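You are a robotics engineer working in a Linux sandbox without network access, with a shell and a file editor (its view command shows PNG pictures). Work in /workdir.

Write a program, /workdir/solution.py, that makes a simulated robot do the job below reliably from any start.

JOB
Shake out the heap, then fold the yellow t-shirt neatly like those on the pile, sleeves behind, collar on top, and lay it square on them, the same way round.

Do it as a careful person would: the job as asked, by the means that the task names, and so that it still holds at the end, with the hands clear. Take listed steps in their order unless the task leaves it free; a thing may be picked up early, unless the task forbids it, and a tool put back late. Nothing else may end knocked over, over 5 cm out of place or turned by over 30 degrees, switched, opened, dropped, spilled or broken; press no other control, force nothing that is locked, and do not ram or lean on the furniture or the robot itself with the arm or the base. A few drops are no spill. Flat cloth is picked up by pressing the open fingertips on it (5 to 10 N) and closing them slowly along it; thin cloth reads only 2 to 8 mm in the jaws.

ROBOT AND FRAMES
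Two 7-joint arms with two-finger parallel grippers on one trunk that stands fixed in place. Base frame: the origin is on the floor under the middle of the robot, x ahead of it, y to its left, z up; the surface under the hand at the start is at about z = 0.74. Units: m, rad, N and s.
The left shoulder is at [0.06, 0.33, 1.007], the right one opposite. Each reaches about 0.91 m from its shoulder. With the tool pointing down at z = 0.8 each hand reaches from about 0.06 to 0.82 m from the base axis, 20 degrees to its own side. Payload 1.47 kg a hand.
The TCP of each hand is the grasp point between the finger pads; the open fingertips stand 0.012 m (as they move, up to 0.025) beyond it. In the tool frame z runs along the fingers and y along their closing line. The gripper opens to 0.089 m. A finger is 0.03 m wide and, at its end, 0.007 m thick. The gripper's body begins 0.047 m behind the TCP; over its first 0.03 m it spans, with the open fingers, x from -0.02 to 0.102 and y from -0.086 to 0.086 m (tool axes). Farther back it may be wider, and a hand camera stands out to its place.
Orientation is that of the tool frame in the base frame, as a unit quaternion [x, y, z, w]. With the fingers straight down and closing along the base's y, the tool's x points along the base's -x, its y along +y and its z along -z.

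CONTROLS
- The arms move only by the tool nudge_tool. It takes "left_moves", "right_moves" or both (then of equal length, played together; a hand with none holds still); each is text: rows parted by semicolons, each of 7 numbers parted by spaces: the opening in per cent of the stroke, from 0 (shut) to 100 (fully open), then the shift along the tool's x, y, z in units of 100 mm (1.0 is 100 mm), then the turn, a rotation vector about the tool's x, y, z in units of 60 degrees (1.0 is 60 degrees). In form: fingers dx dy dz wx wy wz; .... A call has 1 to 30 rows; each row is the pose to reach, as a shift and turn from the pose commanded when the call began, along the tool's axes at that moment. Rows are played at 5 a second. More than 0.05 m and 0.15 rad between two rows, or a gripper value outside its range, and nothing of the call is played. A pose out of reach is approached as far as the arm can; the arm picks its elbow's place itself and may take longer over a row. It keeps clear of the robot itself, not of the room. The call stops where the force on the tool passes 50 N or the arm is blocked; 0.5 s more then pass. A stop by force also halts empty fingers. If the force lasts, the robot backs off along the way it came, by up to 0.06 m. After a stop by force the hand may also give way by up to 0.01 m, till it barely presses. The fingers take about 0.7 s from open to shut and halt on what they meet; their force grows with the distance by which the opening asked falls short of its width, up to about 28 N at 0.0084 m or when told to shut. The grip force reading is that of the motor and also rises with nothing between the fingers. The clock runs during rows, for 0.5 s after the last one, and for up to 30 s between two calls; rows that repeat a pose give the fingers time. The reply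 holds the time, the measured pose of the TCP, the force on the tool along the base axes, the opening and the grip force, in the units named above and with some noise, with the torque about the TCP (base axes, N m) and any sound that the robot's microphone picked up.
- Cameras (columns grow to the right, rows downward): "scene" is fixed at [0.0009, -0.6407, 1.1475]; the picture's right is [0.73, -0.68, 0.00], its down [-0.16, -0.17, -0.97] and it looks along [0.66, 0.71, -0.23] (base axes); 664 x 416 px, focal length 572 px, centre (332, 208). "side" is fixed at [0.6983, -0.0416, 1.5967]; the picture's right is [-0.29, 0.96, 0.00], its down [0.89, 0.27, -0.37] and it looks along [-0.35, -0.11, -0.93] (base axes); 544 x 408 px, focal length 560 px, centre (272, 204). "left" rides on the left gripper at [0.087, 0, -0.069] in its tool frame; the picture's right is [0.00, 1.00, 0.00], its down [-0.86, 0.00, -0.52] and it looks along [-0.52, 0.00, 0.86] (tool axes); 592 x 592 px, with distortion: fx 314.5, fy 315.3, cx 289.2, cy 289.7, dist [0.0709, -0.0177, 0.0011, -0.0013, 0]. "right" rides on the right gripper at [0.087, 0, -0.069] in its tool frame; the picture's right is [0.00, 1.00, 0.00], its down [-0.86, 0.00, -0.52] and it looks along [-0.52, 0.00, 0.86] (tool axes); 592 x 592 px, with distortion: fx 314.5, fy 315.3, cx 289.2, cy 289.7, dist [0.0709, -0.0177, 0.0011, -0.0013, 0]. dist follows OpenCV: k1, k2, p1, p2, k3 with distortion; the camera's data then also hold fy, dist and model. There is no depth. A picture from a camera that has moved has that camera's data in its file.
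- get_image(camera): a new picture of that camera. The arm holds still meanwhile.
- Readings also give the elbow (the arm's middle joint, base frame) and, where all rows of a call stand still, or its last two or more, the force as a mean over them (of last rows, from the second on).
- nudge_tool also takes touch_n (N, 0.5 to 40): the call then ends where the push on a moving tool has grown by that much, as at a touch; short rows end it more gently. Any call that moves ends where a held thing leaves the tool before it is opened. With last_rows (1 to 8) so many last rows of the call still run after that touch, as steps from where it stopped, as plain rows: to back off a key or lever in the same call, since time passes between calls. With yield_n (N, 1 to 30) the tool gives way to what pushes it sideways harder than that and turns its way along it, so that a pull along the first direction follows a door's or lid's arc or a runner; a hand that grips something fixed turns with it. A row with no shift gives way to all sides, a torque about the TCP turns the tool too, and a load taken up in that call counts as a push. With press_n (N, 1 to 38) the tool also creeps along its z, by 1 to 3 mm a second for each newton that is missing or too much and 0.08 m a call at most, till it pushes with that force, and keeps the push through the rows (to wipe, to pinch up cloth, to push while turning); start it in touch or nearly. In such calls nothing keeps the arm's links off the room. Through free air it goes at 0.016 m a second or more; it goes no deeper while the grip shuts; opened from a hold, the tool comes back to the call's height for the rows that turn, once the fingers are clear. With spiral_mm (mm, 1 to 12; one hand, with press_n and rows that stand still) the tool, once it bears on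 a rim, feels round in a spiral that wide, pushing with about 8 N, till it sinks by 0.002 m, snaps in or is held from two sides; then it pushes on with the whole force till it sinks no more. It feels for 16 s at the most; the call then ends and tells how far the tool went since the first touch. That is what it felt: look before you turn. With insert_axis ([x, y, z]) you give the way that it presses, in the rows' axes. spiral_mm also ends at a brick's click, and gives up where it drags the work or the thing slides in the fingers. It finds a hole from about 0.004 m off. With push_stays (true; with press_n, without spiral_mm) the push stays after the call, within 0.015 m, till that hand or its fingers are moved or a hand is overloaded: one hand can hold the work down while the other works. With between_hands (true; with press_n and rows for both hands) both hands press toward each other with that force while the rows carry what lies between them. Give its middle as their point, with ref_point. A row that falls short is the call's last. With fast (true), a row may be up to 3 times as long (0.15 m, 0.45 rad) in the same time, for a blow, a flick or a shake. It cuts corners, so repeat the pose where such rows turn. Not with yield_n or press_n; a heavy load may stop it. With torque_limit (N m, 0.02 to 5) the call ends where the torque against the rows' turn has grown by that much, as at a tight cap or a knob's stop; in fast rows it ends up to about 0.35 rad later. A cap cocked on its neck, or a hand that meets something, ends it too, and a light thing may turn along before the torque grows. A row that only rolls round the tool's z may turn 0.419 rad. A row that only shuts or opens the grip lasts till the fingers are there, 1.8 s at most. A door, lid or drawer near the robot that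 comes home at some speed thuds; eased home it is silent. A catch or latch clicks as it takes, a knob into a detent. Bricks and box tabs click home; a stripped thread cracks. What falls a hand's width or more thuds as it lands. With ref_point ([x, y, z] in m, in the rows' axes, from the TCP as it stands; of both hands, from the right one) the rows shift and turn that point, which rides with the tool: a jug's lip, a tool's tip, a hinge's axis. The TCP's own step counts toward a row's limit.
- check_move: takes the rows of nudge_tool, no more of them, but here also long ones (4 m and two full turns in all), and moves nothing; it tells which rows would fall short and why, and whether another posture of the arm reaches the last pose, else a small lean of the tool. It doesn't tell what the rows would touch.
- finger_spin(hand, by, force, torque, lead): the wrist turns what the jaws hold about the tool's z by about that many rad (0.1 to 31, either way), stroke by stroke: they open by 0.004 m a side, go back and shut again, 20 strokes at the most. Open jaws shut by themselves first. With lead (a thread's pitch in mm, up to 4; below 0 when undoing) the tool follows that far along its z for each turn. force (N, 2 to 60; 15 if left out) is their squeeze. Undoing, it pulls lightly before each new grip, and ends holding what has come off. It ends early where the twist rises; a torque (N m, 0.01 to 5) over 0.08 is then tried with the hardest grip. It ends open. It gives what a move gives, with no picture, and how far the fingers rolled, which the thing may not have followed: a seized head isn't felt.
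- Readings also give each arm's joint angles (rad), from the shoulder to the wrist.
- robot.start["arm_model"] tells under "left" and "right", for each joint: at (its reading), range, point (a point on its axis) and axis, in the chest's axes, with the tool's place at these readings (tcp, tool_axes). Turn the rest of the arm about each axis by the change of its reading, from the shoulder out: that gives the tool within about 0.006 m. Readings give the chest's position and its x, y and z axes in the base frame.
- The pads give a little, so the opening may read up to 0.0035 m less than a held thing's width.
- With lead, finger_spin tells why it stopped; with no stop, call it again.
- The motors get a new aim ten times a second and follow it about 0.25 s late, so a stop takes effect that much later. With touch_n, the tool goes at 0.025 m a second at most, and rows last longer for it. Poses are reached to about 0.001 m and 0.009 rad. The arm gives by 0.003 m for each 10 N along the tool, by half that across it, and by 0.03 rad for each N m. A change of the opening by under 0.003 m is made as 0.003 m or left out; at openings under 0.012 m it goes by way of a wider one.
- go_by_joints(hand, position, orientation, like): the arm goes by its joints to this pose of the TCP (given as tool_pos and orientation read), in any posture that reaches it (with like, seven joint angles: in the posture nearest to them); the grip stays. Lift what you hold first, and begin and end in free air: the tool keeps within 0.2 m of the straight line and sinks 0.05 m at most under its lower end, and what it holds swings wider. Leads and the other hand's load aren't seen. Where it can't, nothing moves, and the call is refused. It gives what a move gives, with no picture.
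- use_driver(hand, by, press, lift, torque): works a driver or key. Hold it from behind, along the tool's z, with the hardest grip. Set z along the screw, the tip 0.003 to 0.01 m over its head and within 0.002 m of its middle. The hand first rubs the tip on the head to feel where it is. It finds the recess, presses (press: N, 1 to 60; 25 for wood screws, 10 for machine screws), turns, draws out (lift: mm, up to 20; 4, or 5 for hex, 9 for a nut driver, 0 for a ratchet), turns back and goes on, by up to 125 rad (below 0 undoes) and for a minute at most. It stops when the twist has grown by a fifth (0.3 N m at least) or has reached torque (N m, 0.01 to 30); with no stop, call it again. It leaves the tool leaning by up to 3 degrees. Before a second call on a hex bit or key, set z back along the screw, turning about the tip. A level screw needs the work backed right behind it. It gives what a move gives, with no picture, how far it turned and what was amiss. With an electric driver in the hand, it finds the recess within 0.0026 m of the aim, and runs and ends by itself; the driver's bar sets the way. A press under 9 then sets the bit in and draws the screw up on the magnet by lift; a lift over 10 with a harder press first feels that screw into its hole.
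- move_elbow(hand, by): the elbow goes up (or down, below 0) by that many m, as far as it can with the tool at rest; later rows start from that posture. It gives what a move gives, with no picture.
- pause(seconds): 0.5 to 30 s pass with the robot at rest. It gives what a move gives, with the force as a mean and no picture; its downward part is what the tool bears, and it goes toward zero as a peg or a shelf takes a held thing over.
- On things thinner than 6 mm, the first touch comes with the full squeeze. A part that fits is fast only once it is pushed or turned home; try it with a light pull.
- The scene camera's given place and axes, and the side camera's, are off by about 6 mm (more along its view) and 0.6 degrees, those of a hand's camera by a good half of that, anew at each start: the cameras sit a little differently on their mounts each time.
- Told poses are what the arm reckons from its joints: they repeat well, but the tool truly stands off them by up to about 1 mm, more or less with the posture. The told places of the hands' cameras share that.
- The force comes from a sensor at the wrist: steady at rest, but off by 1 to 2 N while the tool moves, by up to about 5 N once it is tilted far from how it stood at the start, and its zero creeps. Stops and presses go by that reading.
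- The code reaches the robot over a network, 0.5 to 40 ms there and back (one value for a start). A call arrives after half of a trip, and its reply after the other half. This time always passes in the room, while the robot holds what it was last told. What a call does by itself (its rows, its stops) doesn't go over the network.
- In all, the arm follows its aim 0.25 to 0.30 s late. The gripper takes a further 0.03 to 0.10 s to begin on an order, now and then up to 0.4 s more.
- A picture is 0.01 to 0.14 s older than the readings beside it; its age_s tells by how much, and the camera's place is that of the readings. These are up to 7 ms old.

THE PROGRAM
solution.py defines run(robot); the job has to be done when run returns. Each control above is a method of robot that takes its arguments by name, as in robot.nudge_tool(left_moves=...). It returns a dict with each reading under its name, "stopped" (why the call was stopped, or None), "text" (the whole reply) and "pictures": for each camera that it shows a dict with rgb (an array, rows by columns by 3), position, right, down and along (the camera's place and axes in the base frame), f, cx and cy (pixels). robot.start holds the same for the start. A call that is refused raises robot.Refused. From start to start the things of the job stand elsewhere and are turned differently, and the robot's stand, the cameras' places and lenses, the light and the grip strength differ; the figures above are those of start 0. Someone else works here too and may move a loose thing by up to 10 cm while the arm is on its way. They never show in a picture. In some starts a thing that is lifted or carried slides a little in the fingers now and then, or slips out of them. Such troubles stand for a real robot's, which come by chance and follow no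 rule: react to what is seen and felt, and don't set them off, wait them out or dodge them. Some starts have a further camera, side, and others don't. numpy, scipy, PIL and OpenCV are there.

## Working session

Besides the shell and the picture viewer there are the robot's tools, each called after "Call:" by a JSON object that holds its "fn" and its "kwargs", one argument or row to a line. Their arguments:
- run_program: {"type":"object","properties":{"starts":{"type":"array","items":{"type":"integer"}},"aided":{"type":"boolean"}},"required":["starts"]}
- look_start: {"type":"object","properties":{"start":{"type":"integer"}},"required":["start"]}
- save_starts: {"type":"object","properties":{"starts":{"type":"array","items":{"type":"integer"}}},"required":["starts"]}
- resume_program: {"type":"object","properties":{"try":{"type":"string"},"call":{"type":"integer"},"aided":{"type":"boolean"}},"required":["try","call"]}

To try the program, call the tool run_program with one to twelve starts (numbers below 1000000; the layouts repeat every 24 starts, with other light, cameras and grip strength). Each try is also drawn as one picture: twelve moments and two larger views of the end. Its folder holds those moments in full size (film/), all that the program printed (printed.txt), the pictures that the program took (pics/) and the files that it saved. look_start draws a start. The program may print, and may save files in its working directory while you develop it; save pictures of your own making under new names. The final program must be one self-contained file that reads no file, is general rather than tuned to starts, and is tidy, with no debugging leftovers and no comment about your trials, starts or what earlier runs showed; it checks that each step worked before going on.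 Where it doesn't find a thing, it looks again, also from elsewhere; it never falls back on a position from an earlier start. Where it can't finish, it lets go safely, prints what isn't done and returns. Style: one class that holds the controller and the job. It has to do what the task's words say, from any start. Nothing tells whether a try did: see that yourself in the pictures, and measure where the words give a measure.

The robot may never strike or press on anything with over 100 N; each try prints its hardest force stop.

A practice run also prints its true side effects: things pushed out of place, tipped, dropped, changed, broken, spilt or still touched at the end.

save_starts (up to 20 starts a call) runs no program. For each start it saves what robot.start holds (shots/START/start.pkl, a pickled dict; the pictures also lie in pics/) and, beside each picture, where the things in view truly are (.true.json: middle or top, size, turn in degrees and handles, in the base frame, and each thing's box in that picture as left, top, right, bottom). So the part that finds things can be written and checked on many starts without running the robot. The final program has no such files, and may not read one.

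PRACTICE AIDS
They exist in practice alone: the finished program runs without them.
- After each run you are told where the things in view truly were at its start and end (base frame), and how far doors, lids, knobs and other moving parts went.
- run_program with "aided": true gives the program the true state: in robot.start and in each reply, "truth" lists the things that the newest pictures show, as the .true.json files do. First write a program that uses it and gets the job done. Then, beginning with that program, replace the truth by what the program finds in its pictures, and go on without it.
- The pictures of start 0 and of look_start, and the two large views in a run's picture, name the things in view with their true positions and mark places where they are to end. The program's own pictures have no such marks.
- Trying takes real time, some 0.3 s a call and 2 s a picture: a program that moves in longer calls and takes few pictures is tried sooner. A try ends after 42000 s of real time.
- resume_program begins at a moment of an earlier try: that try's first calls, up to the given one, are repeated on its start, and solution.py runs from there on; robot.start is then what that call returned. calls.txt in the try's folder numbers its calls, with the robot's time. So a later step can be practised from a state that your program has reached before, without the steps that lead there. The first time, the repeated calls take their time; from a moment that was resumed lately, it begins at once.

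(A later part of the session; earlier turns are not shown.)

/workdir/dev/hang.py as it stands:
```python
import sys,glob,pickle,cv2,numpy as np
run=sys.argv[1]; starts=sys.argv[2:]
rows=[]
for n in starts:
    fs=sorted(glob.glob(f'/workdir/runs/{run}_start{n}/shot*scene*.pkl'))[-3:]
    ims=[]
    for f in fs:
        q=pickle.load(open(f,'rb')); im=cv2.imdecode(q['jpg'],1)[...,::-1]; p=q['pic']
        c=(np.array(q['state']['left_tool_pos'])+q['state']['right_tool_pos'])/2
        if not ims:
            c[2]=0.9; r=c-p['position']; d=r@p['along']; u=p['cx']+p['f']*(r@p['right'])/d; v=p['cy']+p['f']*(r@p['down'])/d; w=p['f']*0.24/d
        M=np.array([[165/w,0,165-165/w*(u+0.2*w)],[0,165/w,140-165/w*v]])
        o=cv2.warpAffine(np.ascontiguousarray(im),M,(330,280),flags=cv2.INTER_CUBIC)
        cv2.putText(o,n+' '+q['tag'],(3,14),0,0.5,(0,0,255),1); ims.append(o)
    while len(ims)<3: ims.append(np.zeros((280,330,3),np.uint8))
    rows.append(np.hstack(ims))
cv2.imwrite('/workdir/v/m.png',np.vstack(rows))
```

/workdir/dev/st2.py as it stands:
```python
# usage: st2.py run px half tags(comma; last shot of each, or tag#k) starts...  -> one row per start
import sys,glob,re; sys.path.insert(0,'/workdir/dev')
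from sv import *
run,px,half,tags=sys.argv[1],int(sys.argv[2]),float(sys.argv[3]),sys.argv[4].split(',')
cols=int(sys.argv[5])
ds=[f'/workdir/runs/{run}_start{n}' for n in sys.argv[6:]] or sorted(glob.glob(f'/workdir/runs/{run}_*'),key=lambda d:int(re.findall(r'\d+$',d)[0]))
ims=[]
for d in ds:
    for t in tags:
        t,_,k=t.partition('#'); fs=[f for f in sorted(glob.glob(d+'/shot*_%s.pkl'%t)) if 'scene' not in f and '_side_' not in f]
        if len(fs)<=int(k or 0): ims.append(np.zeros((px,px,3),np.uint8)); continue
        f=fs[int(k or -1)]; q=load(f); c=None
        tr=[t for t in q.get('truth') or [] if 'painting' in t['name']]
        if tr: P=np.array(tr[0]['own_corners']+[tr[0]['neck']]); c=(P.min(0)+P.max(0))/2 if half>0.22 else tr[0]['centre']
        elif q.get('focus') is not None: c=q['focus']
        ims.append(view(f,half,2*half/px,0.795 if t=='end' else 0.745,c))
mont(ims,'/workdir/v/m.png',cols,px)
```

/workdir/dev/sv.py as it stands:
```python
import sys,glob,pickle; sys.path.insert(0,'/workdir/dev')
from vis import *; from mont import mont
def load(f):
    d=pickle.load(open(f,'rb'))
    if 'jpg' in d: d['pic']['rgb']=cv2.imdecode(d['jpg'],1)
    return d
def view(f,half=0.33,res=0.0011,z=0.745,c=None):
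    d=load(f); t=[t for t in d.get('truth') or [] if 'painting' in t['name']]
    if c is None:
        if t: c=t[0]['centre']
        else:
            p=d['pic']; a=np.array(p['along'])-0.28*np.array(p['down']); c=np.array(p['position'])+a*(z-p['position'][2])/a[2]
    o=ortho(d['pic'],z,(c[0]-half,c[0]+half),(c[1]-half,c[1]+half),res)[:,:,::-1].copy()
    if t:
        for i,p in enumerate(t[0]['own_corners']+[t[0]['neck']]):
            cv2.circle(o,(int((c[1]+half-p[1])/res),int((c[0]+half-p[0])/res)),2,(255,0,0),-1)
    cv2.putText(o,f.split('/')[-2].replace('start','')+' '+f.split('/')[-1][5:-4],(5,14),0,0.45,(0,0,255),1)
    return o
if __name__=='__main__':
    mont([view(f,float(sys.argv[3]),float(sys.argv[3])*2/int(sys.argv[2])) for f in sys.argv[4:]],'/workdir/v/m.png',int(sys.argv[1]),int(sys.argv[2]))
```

Call:
{"fn": "run_program", "kwargs": {
  "starts": [48,49,50,51,53,56,58,60,61,62,67,68],
  "aided": true
}}

```text
start 48: the program ran to its end; ended at 282 s after 153 calls; force stops 0; side effects: none; picture: runs/016_start48/film.png
truly, at the start (base frame, m): yellow painting t-shirt middle [0.581, -0.052, 0.772], its own corners (two of the hem, then the upper outer ends) [[0.66, -0.063, 0.741], [0.587, -0.057, 0.741], [0.551, 0.054, 0.741], [0.621, -0.138, 0.741]], the middle of its top edge [0.503, -0.015, 0.745], 21% lying open; folded yellow t-shirt middle [0.646, -0.321, 0.771], turned -99.0 degrees; folded yellow t-shirt middle [0.656, -0.324, 0.75], turned -101.0 degrees
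truly, at the end (base frame, m): yellow painting t-shirt middle [0.607, -0.324, 0.797], its own corners (two of the hem, then the upper outer ends) [[0.505, -0.385, 0.742], [0.663, -0.354, 0.783], [0.62, -0.367, 0.807], [0.586, -0.273, 0.783]], the middle of its top edge [0.685, -0.337, 0.783], 28% lying open; folded yellow t-shirt middle [0.646, -0.321, 0.771], turned -99.0 degrees; folded yellow t-shirt middle [0.656, -0.324, 0.75], turned -101.0 degrees; white wavy ring middle [0.59, -0.567, 0.745], turned -38.0 degrees

start 49: the program ran to its end; ended at 272 s after 151 calls; force stops 0; side effects: none; picture: runs/016_start49/film.png
truly, at the start (base frame, m): yellow painting t-shirt middle [0.463, 0.067, 0.772], its own corners (two of the hem, then the upper outer ends) [[0.542, 0.062, 0.741], [0.469, 0.063, 0.741], [0.426, 0.172, 0.741], [0.508, -0.016, 0.741]], the middle of its top edge [0.382, 0.1, 0.745], 21% lying open; folded yellow t-shirt middle [0.613, -0.133, 0.771], turned -107.0 degrees; folded yellow t-shirt middle [0.623, -0.132, 0.75], turned -109.0 degrees
truly, at the end (base frame, m): yellow painting t-shirt middle [0.6, -0.113, 0.801], its own corners (two of the hem, then the upper outer ends) [[0.645, -0.099, 0.793], [0.646, -0.078, 0.783], [0.624, -0.164, 0.789], [0.625, -0.12, 0.816]], the middle of its top edge [0.621, -0.132, 0.828], 23% lying open; folded yellow t-shirt middle [0.613, -0.133, 0.771], turned -107.0 degrees; folded yellow t-shirt middle [0.623, -0.132, 0.75], turned -109.0 degrees; white wavy ring middle [0.54, -0.367, 0.745], turned -38.0 degrees; white wavy ring middle [0.66, -0.367, 0.745], turned -83.0 degrees

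start 50: the program ran to its end; ended at 291 s after 155 calls; force stops 0; side effects: none; picture: runs/016_start50/film.png
truly, at the start (base frame, m): yellow painting t-shirt middle [0.519, 0.292, 0.772], its own corners (two of the hem, then the upper outer ends) [[0.594, 0.268, 0.741], [0.524, 0.287, 0.741], [0.508, 0.403, 0.741], [0.542, 0.201, 0.741]], the middle of its top edge [0.449, 0.343, 0.745], 21% lying open; folded yellow t-shirt middle [0.654, 0.011, 0.771], turned -114.0 degrees; folded yellow t-shirt middle [0.664, 0.016, 0.75], turned -116.0 degrees; white wavy ring middle [0.54, -0.218, 0.745], turned -38.0 degrees; white wavy ring middle [0.66, -0.217, 0.745], turned -83.0 degrees
truly, at the end (base frame, m): yellow painting t-shirt middle [0.632, 0.022, 0.796], its own corners (two of the hem, then the upper outer ends) [[0.72, 0.013, 0.799], [0.699, -0.047, 0.797], [0.624, -0.03, 0.793], [0.626, 0.063, 0.794]], the middle of its top edge [0.719, -0.006, 0.796], 25% lying open; folded yellow t-shirt middle [0.654, 0.011, 0.771], turned -114.0 degrees; folded yellow t-shirt middle [0.664, 0.016, 0.75], turned -116.0 degrees; white wavy ring middle [0.54, -0.218, 0.745], turned -38.0 degrees; white wavy ring middle [0.66, -0.217, 0.745], turned -83.0 degrees

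start 51: the program ran to its end; ended at 282 s after 156 calls; force stops 0; side effects: none; picture: runs/016_start51/film.png
truly, at the start (base frame, m): yellow painting t-shirt middle [0.518, 0.137, 0.772], its own corners (two of the hem, then the upper outer ends) [[0.593, 0.109, 0.741], [0.523, 0.131, 0.741], [0.513, 0.247, 0.741], [0.538, 0.044, 0.741]], the middle of its top edge [0.451, 0.191, 0.745], 20% lying open; folded yellow t-shirt middle [0.655, -0.157, 0.771], turned -93.0 degrees; folded yellow t-shirt middle [0.665, -0.158, 0.75], turned -96.0 degrees
truly, at the end (base frame, m): yellow painting t-shirt middle [0.578, -0.115, 0.782], its own corners (two of the hem, then the upper outer ends) [[0.513, 0.032, 0.751], [0.555, 0.015, 0.754], [0.596, -0.162, 0.794], [0.597, -0.137, 0.795]], the middle of its top edge [0.704, -0.151, 0.783], 35% lying open; folded yellow t-shirt middle [0.655, -0.157, 0.771], turned -93.0 degrees; folded yellow t-shirt middle [0.665, -0.158, 0.75], turned -96.0 degrees; white wavy ring middle [0.59, -0.367, 0.745], turned -38.0 degrees; white wavy ring middle [0.71, -0.367, 0.745], turned -83.0 degrees

start 53: the program ran to its end; ended at 258 s after 141 calls; force stops 0; side effects: none; picture: runs/016_start53/film.png
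truly, at the start (base frame, m): yellow painting t-shirt middle [0.483, 0.07, 0.772], its own corners (two of the hem, then the upper outer ends) [[0.562, 0.063, 0.741], [0.489, 0.066, 0.741], [0.448, 0.175, 0.741], [0.526, -0.014, 0.741]], the middle of its top edge [0.403, 0.105, 0.745], 21% lying open
truly, at the end (base frame, m): yellow painting t-shirt middle [0.536, 0.187, 0.748], its own corners (two of the hem, then the upper outer ends) [[0.315, 0.202, 0.75], [0.325, 0.243, 0.751], [0.626, 0.127, 0.757], [0.616, 0.175, 0.756]], the middle of its top edge [0.724, 0.158, 0.742], 50% lying open; white wavy ring middle [0.54, -0.417, 0.745], turned -38.0 degrees; orange wavy ring middle [0.54, -0.542, 0.745], turned -97.0 degrees

start 56: the program ran to its end; ended at 344 s after 180 calls; force stops 0; side effects: none; picture: runs/016_start56/film.png
truly, at the start (base frame, m): yellow painting t-shirt middle [0.565, 0.36, 0.772], its own corners (two of the hem, then the upper outer ends) [[0.643, 0.376, 0.741], [0.572, 0.357, 0.741], [0.502, 0.45, 0.741], [0.631, 0.291, 0.741]], the middle of its top edge [0.479, 0.37, 0.745], 20% lying open; folded yellow t-shirt middle [0.538, 0.064, 0.771], turned -69.0 degrees; folded yellow t-shirt middle [0.546, 0.073, 0.75], turned -72.0 degrees; white wavy ring middle [0.59, -0.167, 0.745], turned -38.0 degrees
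truly, at the end (base frame, m): yellow painting t-shirt middle [0.512, 0.061, 0.796], its own corners (two of the hem, then the upper outer ends) [[0.578, 0.127, 0.797], [0.599, 0.054, 0.791], [0.507, 0.002, 0.791], [0.506, 0.056, 0.804]], the middle of its top edge [0.601, 0.087, 0.794], 24% lying open; folded yellow t-shirt middle [0.538, 0.064, 0.771], turned -69.0 degrees; folded yellow t-shirt middle [0.546, 0.073, 0.75], turned -72.0 degrees

start 58: the program ran to its end; ended at 285 s after 164 calls; force stops 0; side effects: none; picture: runs/016_start58/film.png
truly, at the start (base frame, m): yellow painting t-shirt middle [0.463, 0.297, 0.772], its own corners (two of the hem, then the upper outer ends) [[0.54, 0.278, 0.741], [0.469, 0.292, 0.741], [0.446, 0.406, 0.741], [0.493, 0.207, 0.741]], the middle of its top edge [0.39, 0.344, 0.745], 20% lying open; folded yellow t-shirt middle [0.602, 0.001, 0.771], turned -100.0 degrees; folded yellow t-shirt middle [0.612, -0.002, 0.75], turned -102.0 degrees; white wavy ring middle [0.54, -0.218, 0.745], turned -38.0 degrees; white wavy ring middle [0.66, -0.217, 0.745], turned -83.0 degrees
truly, at the end (base frame, m): yellow painting t-shirt middle [0.559, -0.02, 0.805], its own corners (two of the hem, then the upper outer ends) [[0.507, -0.097, 0.765], [0.624, -0.034, 0.783], [0.571, 0.0, 0.795], [0.561, 0.017, 0.805]], the middle of its top edge [0.664, -0.011, 0.783], 22% lying open; folded yellow t-shirt middle [0.602, 0.001, 0.771], turned -100.0 degrees; folded yellow t-shirt middle [0.612, -0.002, 0.75], turned -102.0 degrees; white wavy ring middle [0.54, -0.218, 0.745], turned -38.0 degrees; white wavy ring middle [0.66, -0.217, 0.745], turned -83.0 degrees

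start 60: the program ran to its end; ended at 296 s after 158 calls; force stops 0; side effects: none; picture: runs/016_start60/film.png
truly, at the start (base frame, m): yellow painting t-shirt middle [0.63, -0.202, 0.772], its own corners (two of the hem, then the upper outer ends) [[0.706, -0.224, 0.741], [0.635, -0.207, 0.741], [0.617, -0.092, 0.741], [0.656, -0.293, 0.741]], the middle of its top edge [0.559, -0.152, 0.745], 20% lying open; folded yellow t-shirt middle [0.642, -0.446, 0.771], turned -73.0 degrees; folded yellow t-shirt middle [0.651, -0.435, 0.75], turned -76.0 degrees
truly, at the end (base frame, m): yellow painting t-shirt middle [0.614, -0.457, 0.796], its own corners (two of the hem, then the upper outer ends) [[0.696, -0.388, 0.801], [0.736, -0.46, 0.791], [0.585, -0.482, 0.793], [0.582, -0.426, 0.79]], the middle of its top edge [0.696, -0.409, 0.811], 26% lying open; folded yellow t-shirt middle [0.642, -0.446, 0.771], turned -73.0 degrees; folded yellow t-shirt middle [0.651, -0.435, 0.75], turned -76.0 degrees; white wavy ring middle [0.59, -0.668, 0.745], turned -38.0 degrees

start 61: the program ran to its end; ended at 270 s after 151 calls; force stops 0; side effects: none; picture: runs/016_start61/film.png
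truly, at the start (base frame, m): yellow painting t-shirt middle [0.56, -0.118, 0.772], its own corners (two of the hem, then the upper outer ends) [[0.637, -0.099, 0.741], [0.567, -0.121, 0.741], [0.493, -0.031, 0.741], [0.628, -0.184, 0.741]], the middle of its top edge [0.473, -0.112, 0.745], 20% lying open; folded yellow t-shirt middle [0.592, -0.341, 0.771], turned -105.0 degrees; folded yellow t-shirt middle [0.601, -0.34, 0.75], turned -107.0 degrees
truly, at the end (base frame, m): yellow painting t-shirt middle [0.591, 0.033, 0.748], its own corners (two of the hem, then the upper outer ends) [[0.378, 0.007, 0.751], [0.369, 0.069, 0.754], [0.683, -0.004, 0.758], [0.692, 0.021, 0.752]], the middle of its top edge [0.782, 0.039, 0.742], 50% lying open; folded yellow t-shirt middle [0.592, -0.341, 0.771], turned -105.0 degrees

start 62: the program ran to its end; ended at 285 s after 155 calls; force stops 0; side effects: none; picture: runs/016_start62/film.png
truly, at the start (base frame, m): yellow painting t-shirt middle [0.596, 0.122, 0.772], its own corners (two of the hem, then the upper outer ends) [[0.671, 0.097, 0.741], [0.601, 0.117, 0.741], [0.587, 0.233, 0.741], [0.618, 0.031, 0.741]], the middle of its top edge [0.526, 0.174, 0.745], 21% lying open; white wavy ring middle [0.59, -0.368, 0.745], turned -38.0 degrees; folded yellow t-shirt middle [0.762, -0.161, 0.771], turned -61.0 degrees; folded yellow t-shirt middle [0.768, -0.157, 0.75], turned -64.0 degrees
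truly, at the end (base frame, m): yellow painting t-shirt middle [0.735, -0.174, 0.797], its own corners (two of the hem, then the upper outer ends) [[0.784, -0.084, 0.798], [0.844, -0.154, 0.788], [0.713, -0.217, 0.789], [0.729, -0.151, 0.786]], the middle of its top edge [0.81, -0.145, 0.787], 25% lying open; folded yellow t-shirt middle [0.762, -0.161, 0.771], turned -61.0 degrees; folded yellow t-shirt middle [0.768, -0.157, 0.75], turned -64.0 degrees; white wavy ring middle [0.71, -0.367, 0.745], turned -83.0 degrees; white wavy ring middle [0.59, -0.368, 0.745], turned -38.0 degrees

start 67: the program ran to its end; ended at 296 s after 165 calls; force stops 0; side effects: none; picture: runs/016_start67/film.png
truly, at the start (base frame, m): yellow painting t-shirt middle [0.544, 0.034, 0.772], its own corners (two of the hem, then the upper outer ends) [[0.621, 0.015, 0.741], [0.55, 0.029, 0.741], [0.526, 0.143, 0.741], [0.574, -0.055, 0.741]], the middle of its top edge [0.471, 0.08, 0.745], 21% lying open
truly, at the end (base frame, m): yellow painting t-shirt middle [0.703, -0.171, 0.791], its own corners (two of the hem, then the upper outer ends) [[0.836, -0.167, 0.783], [0.617, -0.061, 0.744], [0.666, -0.225, 0.79], [0.717, -0.223, 0.785]], the middle of its top edge [0.819, -0.202, 0.783], 31% lying open; folded yellow t-shirt middle [0.742, -0.193, 0.771], turned -94.0 degrees; folded yellow t-shirt middle [0.752, -0.193, 0.75], turned -96.0 degrees; white wavy ring middle [0.64, -0.417, 0.745], turned -38.0 degrees; white wavy ring middle [0.76, -0.417, 0.745], turned -83.0 degrees

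start 68: the program ran to its end; ended at 269 s after 151 calls; force stops 0; side effects: none; picture: runs/016_start68/film.png
truly, at the start (base frame, m): yellow painting t-shirt middle [0.472, 0.014, 0.772], its own corners (two of the hem, then the upper outer ends) [[0.55, 0.028, 0.741], [0.479, 0.011, 0.741], [0.411, 0.106, 0.741], [0.536, -0.056, 0.741]], the middle of its top edge [0.386, 0.026, 0.745], 20% lying open; folded yellow t-shirt middle [0.544, -0.257, 0.771], turned -123.0 degrees; folded yellow t-shirt middle [0.552, -0.255, 0.75], turned -126.0 degrees; white wavy ring middle [0.54, -0.467, 0.745], turned -38.0 degrees
truly, at the end (base frame, m): yellow painting t-shirt middle [0.53, -0.249, 0.797], its own corners (two of the hem, then the upper outer ends) [[0.617, -0.285, 0.793], [0.571, -0.338, 0.791], [0.549, -0.23, 0.797], [0.523, -0.304, 0.796]], the middle of its top edge [0.594, -0.29, 0.798], 23% lying open; folded yellow t-shirt middle [0.544, -0.257, 0.771], turned -123.0 degrees; folded yellow t-shirt middle [0.552, -0.255, 0.75], turned -126.0 degrees; white wavy ring middle [0.54, -0.467, 0.745], turned -38.0 degrees
```

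```bash
cd /workdir; python3 dev/st2.py 016 260 0.2 'half,turned,end' 6 2>&1 | tail -3; grep -h "layout" runs/016_*/log.txt | cut -c1-250
```

```text
  print: layout 15 {'fling': 0.45, 'sleeve': 0.72, 'swing': 0.9, 'catch': 0.032, 'tilt': 0.08, 'over': 0.024, 'rise': 1.0, 'opening': 55.0, 'inset': 0.02, 'low': 0.014, 'far': 0.05}
  print: layout 1 {'fling': 0.45, 'sleeve': 0.72, 'swing': 0.9, 'catch': 0.032, 'tilt': 0.0, 'over': 0.012, 'rise': 1.0, 'opening': 70.0, 'inset': 0.02, 'low': 0.022, 'far': 0.05}
  print: layout 8 {'fling': 0.45, 'sleeve': 0.72, 'swing': 0.9, 'catch': 0.032, 'tilt': 0.0, 'over': 0.024, 'rise': 1.0, 'opening': 70.0, 'inset': 0.008, 'low': 0.022, 'far': 0.05}
  print: layout 4 {'fling': 0.45, 'sleeve': 0.72, 'swing': 0.9, 'catch': 0.024, 'tilt': 0.0, 'over': 0.024, 'rise': 1.0, 'opening': 55.0, 'inset': 0.02, 'low': 0.022, 'far': 0.05}
  print: layout 18 {'fling': 0.45, 'sleeve': 0.72, 'swing': 0.9, 'catch': 0.024, 'tilt': 0.08, 'over': 0.012, 'rise': 0.8, 'opening': 70.0, 'inset': 0.02, 'low': 0.014, 'far': 0.05}
  print: layout 8 {'fling': 0.45, 'sleeve': 0.72, 'swing': 0.9, 'catch': 0.032, 'tilt': 0.0, 'over': 0.024, 'rise': 1.0, 'opening': 70.0, 'inset': 0.008, 'low': 0.022, 'far': 0.05}
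  print: layout 3 {'fling': 0.45, 'sleeve': 0.72, 'swing': 0.9, 'catch': 0.032, 'tilt': 0.08, 'over': 0.024, 'rise': 1.0, 'opening': 55.0, 'inset': 0.02, 'low': 0.014, 'far': 0.05}
  print: layout 12 {'fling': 0.45, 'sleeve': 0.72, 'swing': 0.9, 'catch': 0.032, 'tilt': 0.08, 'over': 0.012, 'rise': 0.8, 'opening': 55.0, 'inset': 0.008, 'low': 0.014, 'far': 0.05}
  print: layout 0 {'fling': 0.45, 'sleeve': 0.72, 'swing': 0.9, 'catch': 0.024, 'tilt': 0.0, 'over': 0.012, 'rise': 1.0, 'opening': 55.0, 'inset': 0.008, 'low': 0.022, 'far': 0.05}
  print: layout 1 {'fling': 0.45, 'sleeve': 0.72, 'swing': 0.9, 'catch': 0.032, 'tilt': 0.0, 'over': 0.012, 'rise': 1.0, 'opening': 70.0, 'inset': 0.02, 'low': 0.022, 'far': 0.05}
  print: layout 7 {'fling': 0.45, 'sleeve': 0.72, 'swing': 0.9, 'catch': 0.032, 'tilt': 0.08, 'over': 0.012, 'rise': 0.8, 'opening': 55.0, 'inset': 0.008, 'low': 0.014, 'far': 0.05}
  print: layout 22 {'fling': 0.45, 'sleeve': 0.72, 'swing': 0.9, 'catch': 0.024, 'tilt': 0.08, 'over': 0.024, 'rise': 0.8, 'opening': 70.0, 'inset': 0.008, 'low': 0.014, 'far': 0.05}
```

View /workdir/v/m.png

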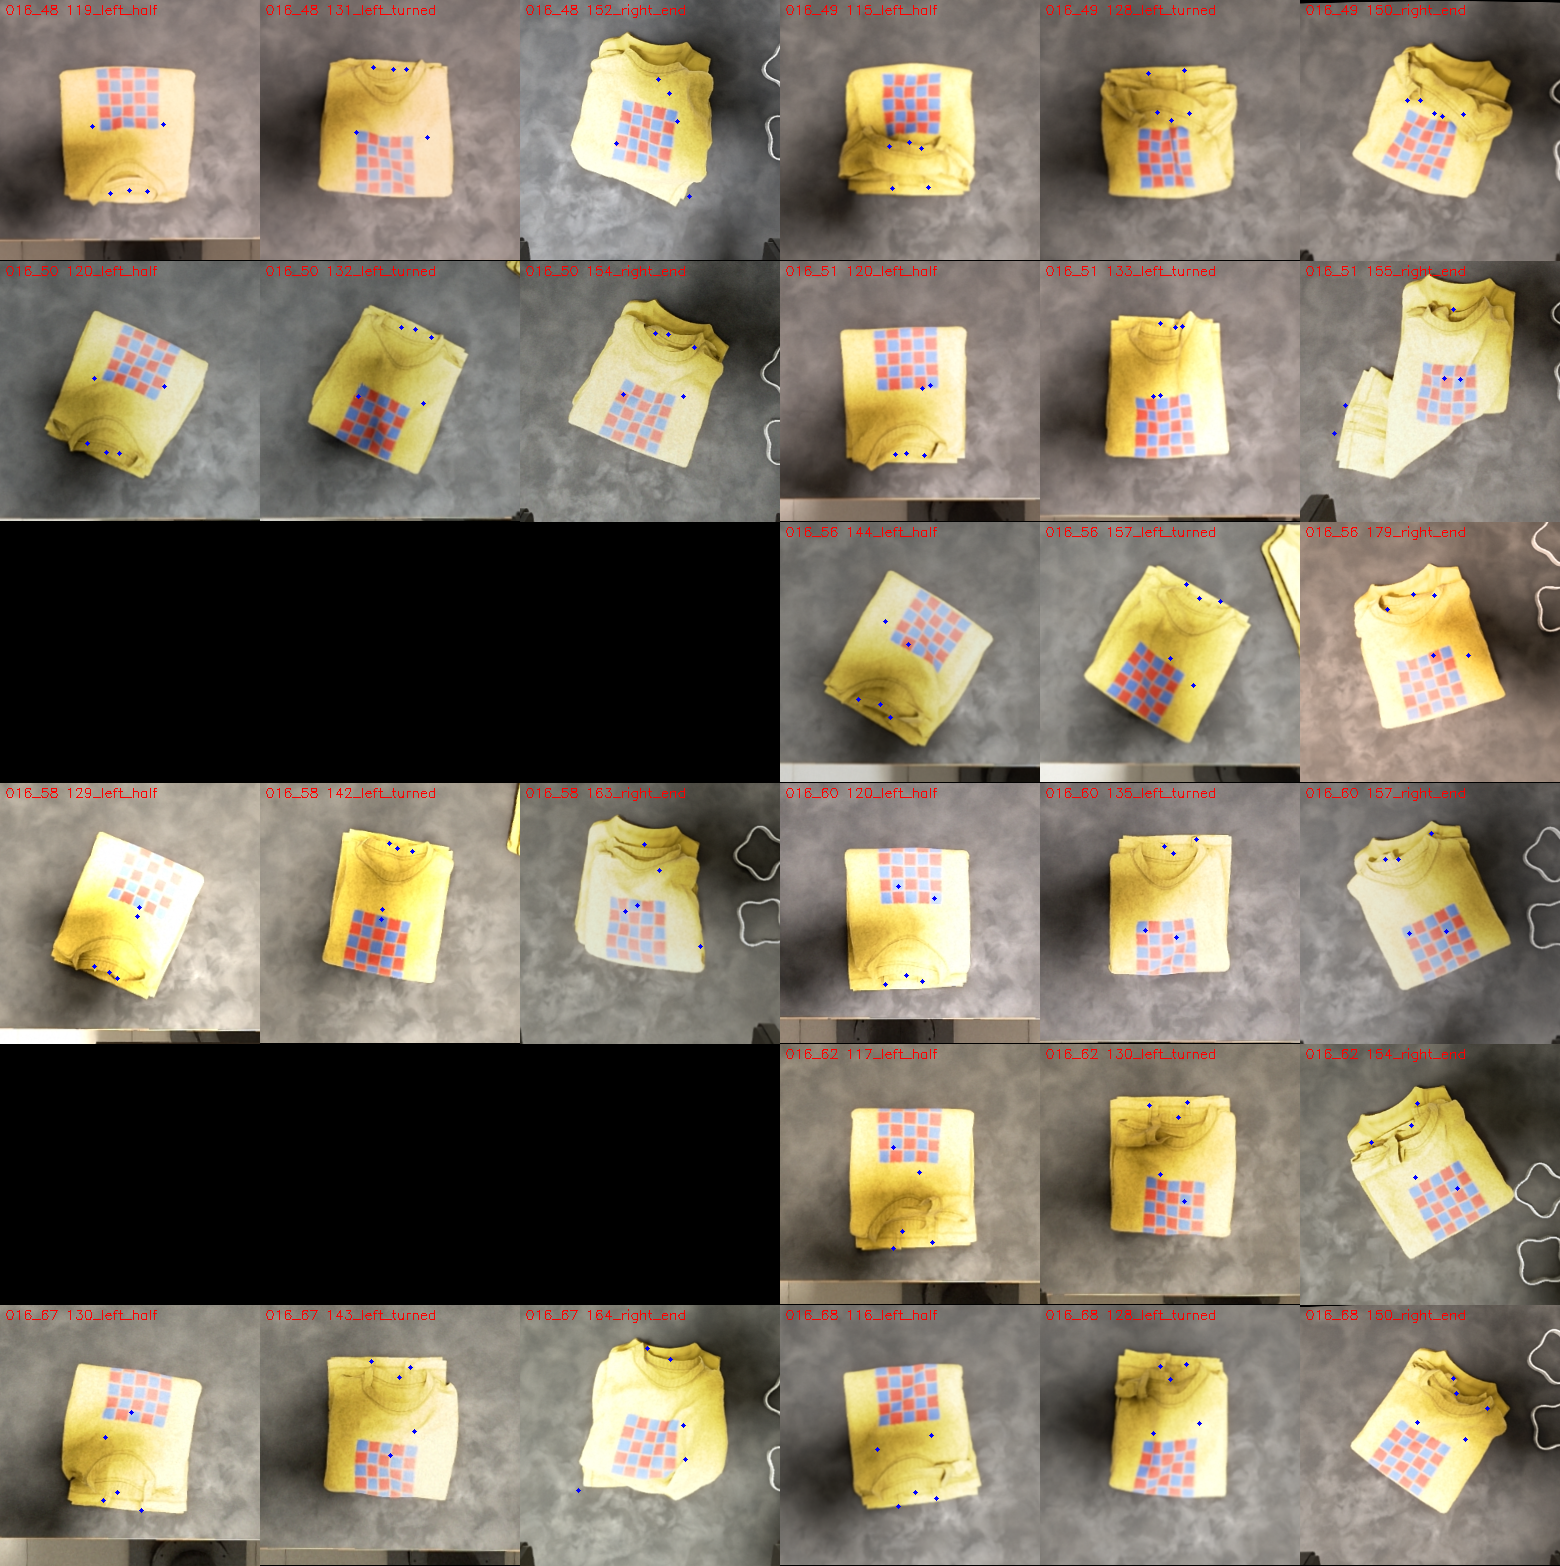

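```bash
cd /workdir; python3 dev/hang.py 016 50 56 62 68 60; for n in 53 61; do echo == $n; awk '/print: spots/{f=1} f' runs/016_start$n/log.txt | grep -E "spots|press_n|>>" | cut -c1-230 | head -12; done; for n in 48 49 50 51 56 58 60 62 67 68; do echo == $n; awk '/print: spots/{f=1} f' runs/016_start$n/log.txt | grep -E "spots|nudge 1[0-9] \{'press_n': 7|>> [^r]" | sed 's/q([^)]*)//g' | cut -c1-200; done
```

```text
== 53
  print: spots {'left': array([0.4095, 0.068 ]), 'right': array([ 0.3925, -0.068 ])}
[107 193.5|2997]   . nudge 4 {'press_n': 7} L[0.747 0.230 0.770] F[-0.2, 0.1, 0.4] g0.0489/0 q(0.1 1.1 0.0 0.9 0.1 1.2 1.7) R[0.702 0.076 0.772] F[-0.1, -0.3, 0.0] g0.0489/0 q(0.4 1.2 0.3 0.9 0.1 0.9 -0.9)
[108 194.8|3039]   . nudge 4 {'press_n': 7} L[0.748 0.229 0.766] F[-0.8, 1.3, 6.0] g0.0491/1 q(0.1 1.1 0.0 0.9 0.1 1.2 1.8) R[0.704 0.080 0.768] F[-1.4, -2.2, 5.1] g0.0491/1 q(0.4 1.2 0.3 0.9 0.1 0.9 -0.9)
[109 198.2|3149]   . nudge 11 {'press_n': 7} L[0.727 0.227 0.768] F[0.8, 0.3, 6.4] g0.0000/23 q(0.1 1.0 0.0 1.1 0.1 1.1 1.7) R[0.685 0.087 0.771] F[1.6, -0.4, 6.5] g0.0035/4 q(0.4 1.1 0.3 1.0 0.1 0.8 -0.8)
  print: spots {'left': array([0.4035, 0.068 ]), 'right': array([ 0.3925, -0.068 ])}
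[120 217.7|3300]   . nudge 4 {'press_n': 7} L[0.742 0.227 0.769] F[0.1, 0.0, 0.0] g0.0483/0 q(0.1 1.1 0.0 0.9 0.1 1.2 1.6) R[0.702 0.076 0.772] F[0.2, 0.1, -0.1] g0.0489/0 q(0.3 1.2 0.3 0.9 0.1 0.9 -0.8)
[121 219.1|3333]   . nudge 4 {'press_n': 7} L[0.743 0.227 0.767] F[0.0, 0.3, 5.3] g0.0489/1 q(0.1 1.1 0.0 0.9 0.1 1.2 1.6) R[0.704 0.078 0.768] F[-1.5, -2.5, 5.2] g0.0497/1 q(0.4 1.2 0.3 0.9 0.1 0.9 -0.8)
[122 221.9|3415]   . nudge 11 {'press_n': 7} L[0.722 0.227 0.768] F[1.8, 0.0, 6.0] g0.0035/3 q(0.1 1.0 0.0 1.1 0.1 1.1 1.6) R[0.683 0.087 0.770] F[0.9, -1.3, 6.0] g0.0000/23 q(0.3 1.1 0.3 1.0 0.1 0.8 -0.8)
  print: spots {'left': array([0.3935, 0.068 ]), 'right': array([ 0.3895, -0.068 ])}
[133 243.2|3555]   . nudge 4 {'press_n': 7} L[0.733 0.225 0.770] F[0.1, 0.1, 0.0] g0.0489/0 q(0.1 1.1 0.0 0.9 0.1 1.2 1.5) R[0.700 0.078 0.772] F[-0.1, 0.0, -0.4] g0.0483/0 q(0.3 1.2 0.3 0.9 0.1 0.9 -0.8)
[134 244.6|3589]   . nudge 4 {'press_n': 7} L[0.734 0.224 0.766] F[-0.4, 0.6, 6.4] g0.0497/1 q(0.1 1.1 0.0 1.0 0.1 1.2 1.5) R[0.703 0.080 0.768] F[-0.8, -1.8, 5.4] g0.0489/1 q(0.3 1.2 0.3 0.9 0.1 0.9 -0.8)
[135 247.4|3663]   . nudge 11 {'press_n': 7} L[0.714 0.228 0.768] F[2.1, 0.3, 6.6] g0.0051/7 q(0.1 1.0 0.0 1.1 0.1 1.1 1.5) R[0.683 0.089 0.769] F[1.8, -0.2, 5.7] g0.0000/23 q(0.3 1.1 0.3 1.0 0.1 0.8 -0.8)
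== 61
  print: spots {'left': array([0.4065, 0.068 ]), 'right': array([ 0.4005, -0.068 ])}
[117 203.4|2989]   . nudge 4 {'press_n': 7} L[0.783 0.120 0.773] F[0.0, 0.1, 0.3] g0.0486/0 q(0.2 1.1 0.1 0.9 0.2 0.9 2.1) R[0.778 -0.050 0.775] F[-0.6, 0.0, -0.1] g0.0486/0 q(0.2 1.2 0.3 0.9 0.1 0.8 2.2)
[118 204.7|3027]   . nudge 4 {'press_n': 7} L[0.785 0.118 0.769] F[-1.1, 1.8, 5.5] g0.0493/1 q(0.2 1.2 0.1 0.9 0.2 0.9 2.1) R[0.781 -0.046 0.769] F[-1.6, -1.1, 4.9] g0.0493/1 q(0.2 1.2 0.3 0.9 0.1 0.8 2.2)
[119 207.9|3115]   . nudge 11 {'press_n': 7} L[0.767 0.108 0.771] F[1.0, 1.0, 6.1] g0.0010/0 q(0.2 1.1 0.1 1.1 0.2 0.8 2.1) R[0.762 -0.036 0.770] F[-0.3, -0.4, 5.6] g0.0007/0 q(0.2 1.1 0.3 1.0 0.1 0.7 2.2)
  print: spots {'left': array([0.398, 0.068]), 'right': array([ 0.391, -0.068])}
[130 231.0|3249]   . nudge 4 {'press_n': 7} L[0.778 0.119 0.775] F[0.1, 0.3, 0.2] g0.0486/0 q(0.2 1.2 0.1 0.9 0.2 1.0 2.0) R[0.769 -0.048 0.774] F[-0.4, -0.2, 0.2] g0.0486/0 q(0.2 1.2 0.2 0.9 0.2 0.9 2.2)
[131 232.3|3280]   . nudge 4 {'press_n': 7} L[0.779 0.116 0.768] F[-0.6, 1.7, 5.3] g0.0493/1 q(0.2 1.2 0.1 0.8 0.2 1.0 2.0) R[0.772 -0.044 0.768] F[-1.0, -1.5, 5.4] g0.0486/1 q(0.3 1.2 0.2 0.8 0.2 0.9 2.2)
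[132 235.5|3364]   . nudge 11 {'press_n': 7} L[0.761 0.109 0.770] F[2.1, 1.3, 6.0] g0.0028/4 q(0.2 1.1 0.1 1.0 0.2 0.9 2.0) R[0.754 -0.035 0.769] F[0.2, -0.4, 5.8] g0.0000/0 q(0.3 1.1 0.1 1.0 0.2 0.8 2.2)
  print: spots {'left': array([0.392, 0.068]), 'right': array([ 0.383, -0.068])}
[143 255.6|3472]   . nudge 4 {'press_n': 7} L[0.771 0.118 0.771] F[-0.1, 0.4, -0.1] g0.0486/0 q(0.2 1.1 0.1 0.9 0.2 1.0 2.0) R[0.763 -0.046 0.772] F[-0.4, -0.2, 0.0] g0.0486/0 q(0.2 1.2 0.3 0.9 0.1 0.9 2.1)
[144 256.9|3502]   . nudge 4 {'press_n': 7} L[0.773 0.117 0.768] F[-0.7, 1.8, 5.4] g0.0493/2 q(0.2 1.2 0.1 0.9 0.2 1.0 2.0) R[0.766 -0.043 0.767] F[-1.6, -2.3, 5.1] g0.0493/1 q(0.2 1.2 0.3 0.9 0.1 0.9 2.1)
[145 260.1|3589]   . nudge 11 {'press_n': 7} L[0.754 0.109 0.769] F[1.9, 0.6, 5.9] g0.0028/4 q(0.2 1.1 0.1 1.1 0.2 0.9 2.0) R[0.746 -0.036 0.768] F[-1.1, -0.4, 6.0] g0.0000/20 q(0.2 1.1 0.3 1.1 0.1 0.8 2.1)
== 48
  print: spots {'left': array([0.4  , 0.068]), 'right': array([ 0.397, -0.068])}
[112 208.0|3105]   . nudge 11 {'press_n': 7} L[0.732 0.119 0.771] F[2.3, 0.4, 6.5] g0.0053/5  R[0.725 -0.028 0.771] F[2.1, -0.7, 6.3] g0.0043/6 
[127 236.7|3715]   >> stopped in row 3 (left hand): the held thing left the tool; the commanded pose is now the measured one
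  print: spots {'left': array([0.13855, 0.068  ]), 'right': array([ 0.13855, -0.068  ])} 0.21300000000000002
[142 262.5|3965]   . nudge 11 {'press_n': 7} L[0.504 0.128 0.774] F[2.1, -0.3, 6.4] g0.0065/6  R[0.503 -0.014 0.776] F[3.0, -0.1, 7.7] g0.0081/20 
== 49
  print: spots {'left': array([0.341, 0.068]), 'right': array([ 0.348, -0.068])}
[108 195.6|3134]   . nudge 11 {'press_n': 7} L[0.668 0.304 0.772] F[1.9, 0.0, 5.6] g0.0039/8  R[0.667 0.158 0.775] F[1.5, -1.1, 6.3] g0.0039/8 
  print: spots {'left': array([0.1212, 0.068 ]), 'right': array([ 0.1212, -0.068 ])} 0.20500000000000002
[140 252.0|4189]   . nudge 14 {'press_n': 7} L[0.486 0.320 0.774] F[2.6, -0.5, 7.4] g0.0113/27  R[0.489 0.180 0.777] F[2.2, 0.0, 6.7] g0.0080/15 
== 50
  print: spots {'left': array([0.394, 0.068]), 'right': array([ 0.392, -0.068])}
[113 214.7|3488]   . nudge 11 {'press_n': 7} L[0.711 0.360 0.769] F[2.1, -0.9, 5.6] g0.0057/6  R[0.650 0.231 0.772] F[1.6, -1.5, 6.9] g0.0036/3 
  print: spots {'left': array([0.1392, 0.068 ]), 'right': array([ 0.1392, -0.068 ])} 0.21300000000000002
[144 271.1|4273]   . nudge 14 {'press_n': 7} L[0.481 0.364 0.774] F[2.6, -1.7, 8.7] g0.0088/28  R[0.420 0.237 0.774] F[1.6, -1.2, 5.8] g0.0081/14 
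== 51
  print: spots {'left': array([0.4085, 0.068 ]), 'right': array([ 0.4005, -0.068 ])}
[113 204.4|3208]   . nudge 11 {'press_n': 7} L[0.731 0.296 0.770] F[1.4, -0.1, 5.5] g0.0036/5  R[0.720 0.153 0.772] F[0.7, -3.0, 5.5] g0.0028/4 
[129 235.7|3865]   >> stopped in row 3 (left hand): the held thing left the tool; the commanded pose is now the measured one
  print: spots {'left': array([0.14355, 0.068  ]), 'right': array([ 0.14355, -0.068  ])} 0.221
[145 261.4|4116]   . nudge 11 {'press_n': 7} L[0.497 0.299 0.773] F[2.6, 0.3, 6.7] g0.0076/14  R[0.500 0.159 0.771] F[3.1, -1.0, 5.7] g0.0064/9 
== 56
  print: spots {'left': array([0.3885, 0.068 ]), 'right': array([ 0.3855, -0.068 ])}
[137 264.1|4025]   . nudge 11 {'press_n': 7} L[0.718 0.369 0.770] F[2.0, -0.7, 5.2] g0.0053/2  R[0.653 0.241 0.770] F[2.5, 0.3, 6.7] g0.0043/4 
  print: spots {'left': array([0.1477, 0.068 ]), 'right': array([ 0.1477, -0.068 ])} 0.224
[169 322.0|4712]   . nudge 14 {'press_n': 7} L[0.502 0.369 0.773] F[2.1, -1.3, 7.0] g0.0069/15  R[0.439 0.245 0.775] F[1.9, -0.5, 7.2] g0.0096/20 
== 58
  print: spots {'left': array([0.38 , 0.068]), 'right': array([ 0.383, -0.068])}
[122 210.3|3567]   . nudge 11 {'press_n': 7} L[0.689 0.368 0.769] F[1.6, -1.0, 5.7] g0.0050/7  R[0.636 0.237 0.770] F[2.2, -1.3, 5.6] g0.0040/4 
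  print: spots {'left': array([0.14505, 0.068  ]), 'right': array([ 0.14505, -0.068  ])} 0.218
[153 265.3|4315]   . nudge 11 {'press_n': 7} L[0.487 0.354 0.772] F[2.4, -0.8, 6.2] g0.0068/9  R[0.464 0.215 0.773] F[2.9, -0.7, 6.5] g0.0083/16 
== 60
  print: spots {'left': array([0.403, 0.068]), 'right': array([ 0.402, -0.068])}
[113 213.4|3296]   . nudge 11 {'press_n': 7} L[0.731 0.028 0.769] F[2.3, 1.8, 8.0] g0.0045/4  R[0.727 -0.116 0.769] F[2.0, -0.5, 6.8] g0.0035/6 
[130 246.5|3902]   >> stopped in row 3 (right hand): the held thing left the tool; the commanded pose is now the measured one
  print: spots {'left': array([0.15705, 0.068  ]), 'right': array([ 0.15705, -0.068  ])} 0.218
[147 276.2|4157]   . nudge 11 {'press_n': 7} L[0.526 0.025 0.772] F[2.7, 1.0, 5.8] g0.0067/8  R[0.523 -0.116 0.773] F[2.4, -0.9, 8.3] g0.0080/16 
== 62
  print: spots {'left': array([0.3935, 0.068 ]), 'right': array([ 0.3735, -0.068 ])}
[110 202.2|3226]   . nudge 11 {'press_n': 7} L[0.717 0.258 0.768] F[2.0, -0.1, 6.2] g0.0016/28  R[0.697 0.113 0.771] F[1.6, -0.4, 5.8] g0.0023/28 
[126 233.2|3824]   >> stopped in row 3 (left hand): the held thing left the tool; the commanded pose is now the measured one
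  print: spots {'left': array([0.1307, 0.068 ]), 'right': array([ 0.1307, -0.068 ])} 0.218
[144 266.4|4191]   . nudge 14 {'press_n': 7} L[0.491 0.260 0.774] F[2.0, -1.0, 8.1] g0.0085/14  R[0.487 0.121 0.773] F[2.4, 0.6, 7.0] g0.0075/26 
== 67
  print: spots {'left': array([0.3775, 0.068 ]), 'right': array([ 0.3715, -0.068 ])}
[123 218.2|3456]   . nudge 11 {'press_n': 7} L[0.762 0.257 0.770] F[2.0, 0.3, 6.4] g0.0038/9  R[0.738 0.114 0.771] F[1.6, -0.4, 6.7] g0.0053/6 
[139 247.2|3982]   >> stopped in row 3 (left hand): the held thing left the tool; the commanded pose is now the measured one
  print: spots {'left': array([0.15755, 0.068  ]), 'right': array([ 0.15755, -0.068  ])} 0.219
[154 275.8|4214]   . nudge 11 {'press_n': 7} L[0.552 0.275 0.773] F[2.3, -0.3, 6.6] g0.0049/28  R[0.542 0.135 0.773] F[1.7, -0.7, 5.2] g0.0046/28 
== 68
  print: spots {'left': array([0.403, 0.068]), 'right': array([ 0.388, -0.068])}
[109 194.5|3157]   . nudge 11 {'press_n': 7} L[0.732 0.171 0.770] F[2.0, 0.5, 5.9] g0.0042/4  R[0.712 0.025 0.773] F[-0.2, -1.2, 6.2] g0.0015/27 
[124 224.3|3785]   >> stopped in row 3 (left hand): the held thing left the tool; the commanded pose is now the measured one
  print: spots {'left': array([0.1467, 0.068 ]), 'right': array([ 0.1467, -0.068 ])} 0.222
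[140 248.7|4049]   . nudge 14 {'press_n': 7} L[0.510 0.166 0.773] F[2.4, 0.1, 6.7] g0.0087/26  R[0.505 0.025 0.773] F[2.5, -0.5, 5.9] g0.0072/26 
```

View /workdir/v/m.png

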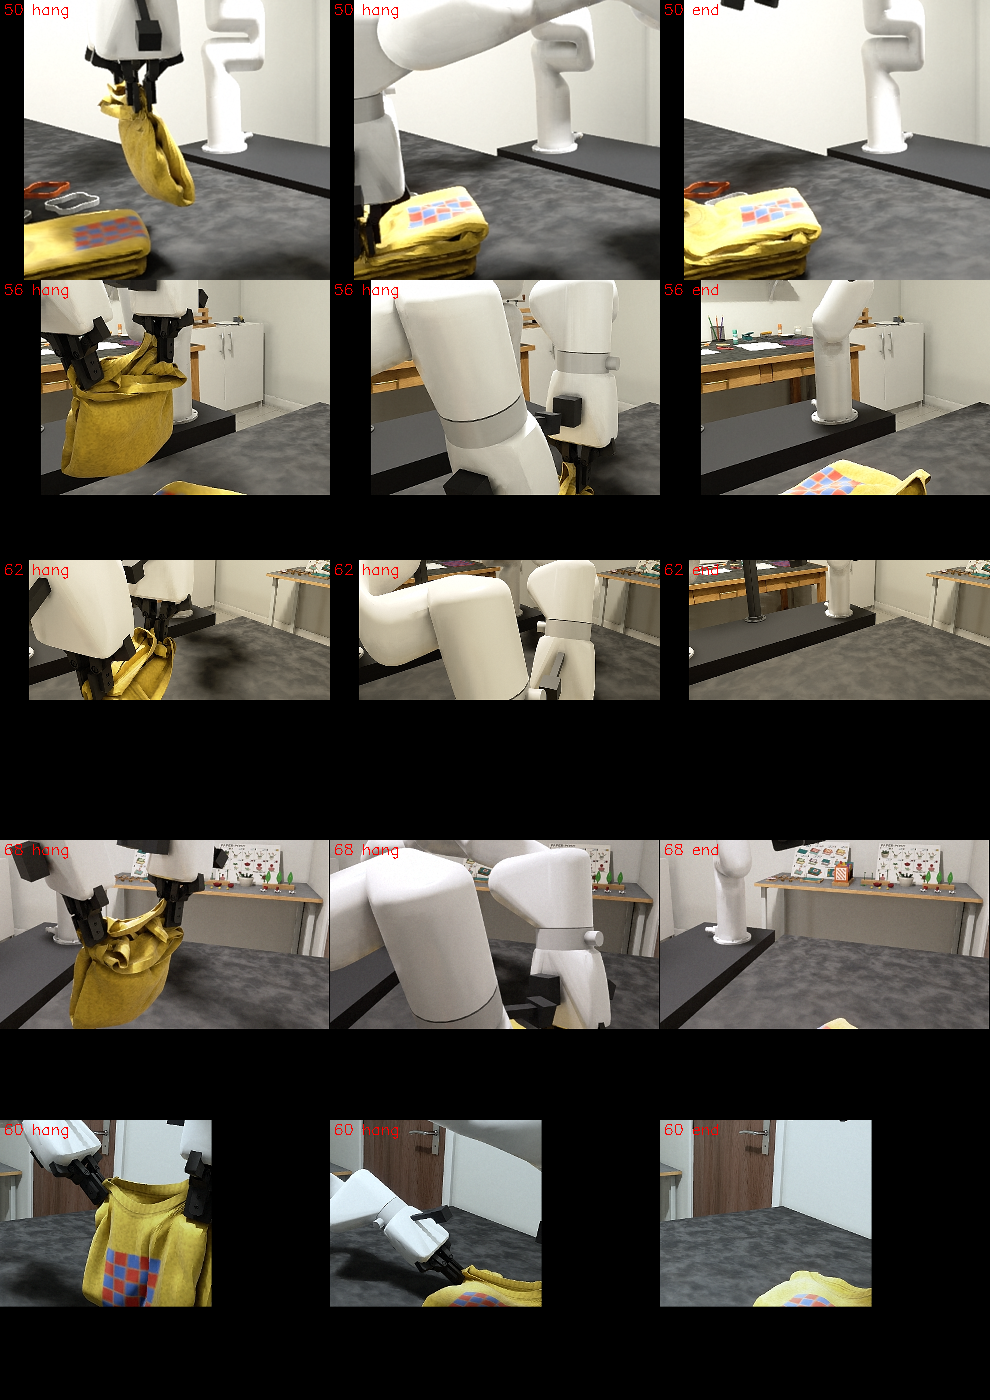

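```bash
cd /workdir; sed -n '/pic left side1/,/pic left half/p' runs/016_start49/log.txt | sed 's/q([^)]*)//g' | cut -c1-250 | tail -16
```

```text
  print: namespace(origin=array([0.32127965, 0.25230995]), up=array([ 0.99859392, -0.05301123]), half=np.float64(0.0925), length=np.float64(0.388))
  print: spots {'left': array([0.341, 0.068]), 'right': array([ 0.348, -0.068])}
[102 184.2|2894]   . go_by 1 {'hand': 'left', 'like': '[0.001 0.300 0.000 1.800 0.000 1.100 1.519]'} L[0.689 0.304 0.896] F[-0.2, 0.3, -0.3] g0.0888/0 
[103 186.7|2899]   . go_by 1 {'hand': 'right', 'like': '[0.537 0.300 0.000 1.800 0.000 1.100 -0.831]'} R[0.683 0.145 0.899] F[-0.6, 0.2, 0.1] g0.0883/0 
[104 188.1|2901]   . nudge 1 {'fast': True} L[0.687 0.305 0.896] F[-0.2, -0.1, -0.4] g0.0488/0  R[0.683 0.143 0.898] F[-0.7, -0.3, -0.3] g0.0483/0 
[105 190.1|2930]   . nudge 3  L[0.686 0.305 0.782] F[-0.3, 0.0, 0.0] g0.0488/0  R[0.682 0.144 0.786] F[-0.3, 0.1, -0.4] g0.0483/0 
[106 191.4|2966]   . nudge 4 {'press_n': 7} L[0.688 0.303 0.771] F[-0.5, 0.0, 3.1] g0.0492/1  R[0.683 0.150 0.776] F[-0.6, -0.8, 0.9] g0.0488/0 
[107 192.8|3013]   . nudge 4 {'press_n': 7} L[0.688 0.302 0.771] F[-0.9, 0.5, 6.2] g0.0497/1  R[0.685 0.153 0.773] F[-1.4, -1.8, 4.6] g0.0488/1 
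[108 195.6|3134]   . nudge 11 {'press_n': 7} L[0.668 0.304 0.772] F[1.9, 0.0, 5.6] g0.0039/8  R[0.667 0.158 0.775] F[1.5, -1.1, 6.3] g0.0039/8 
[109 200.1|3309]   . nudge 16  L[0.357 0.322 0.783] F[0.3, -0.3, 0.3] g0.0037/7  R[0.342 0.174 0.779] F[-0.5, 0.6, 1.6] g0.0037/7 
[110 201.9|3362]   . nudge 4  L[0.337 0.323 0.833] F[-0.1, 0.0, -0.6] g0.0283/0  R[0.322 0.175 0.829] F[-0.3, -0.1, -0.5] g0.0283/0 
[111 202.8|3378]   . nudge 1 {'fast': True} L[0.337 0.323 0.893] F[-0.1, 0.2, -0.5] g0.0283/0  R[0.323 0.175 0.889] F[-0.1, 0.0, -0.3] g0.0283/0 
[112 204.8|3383]   . go_by 1 {'hand': 'right', 'like': '[-0.100 0.300 0.000 1.800 0.000 1.100 0.300]'} R[0.360 -0.360 1.104] F[0.0, -0.2, 0.1] g0.0283/0 
[113 206.7|3387]   . go_by 1 {'hand': 'left', 'like': '[0.380 0.300 0.000 1.800 0.000 1.100 0.380]'} L[0.339 0.248 1.129] F[-0.3, -0.1, -0.6] g0.0283/0 
[114 207.8|3391]   . nudge 3 {'fast': True} L[0.339 0.248 1.128] F[-0.1, -0.1, -0.5] g0.0888/0  R[0.360 -0.360 1.104] F[-0.1, -0.3, -0.2] g0.0888/0 
[115 207.8|3392]   pic left half [0.328 0.220 0.749 0.327 0.276 0.751 0.391 0.281 0.754 0.389 0.232 0.754] [0.398 0.250 0.787] 0.26 0.803 [0.327 0.342 0.326 0.157 0.505 0.153 0.498 0.339]
```

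```bash
cd /workdir; python3 dev/st2.py 016 260 0.29 'lay2,side-1,side1' 6 2>&1 | tail -3
```

```text
(no output)
```

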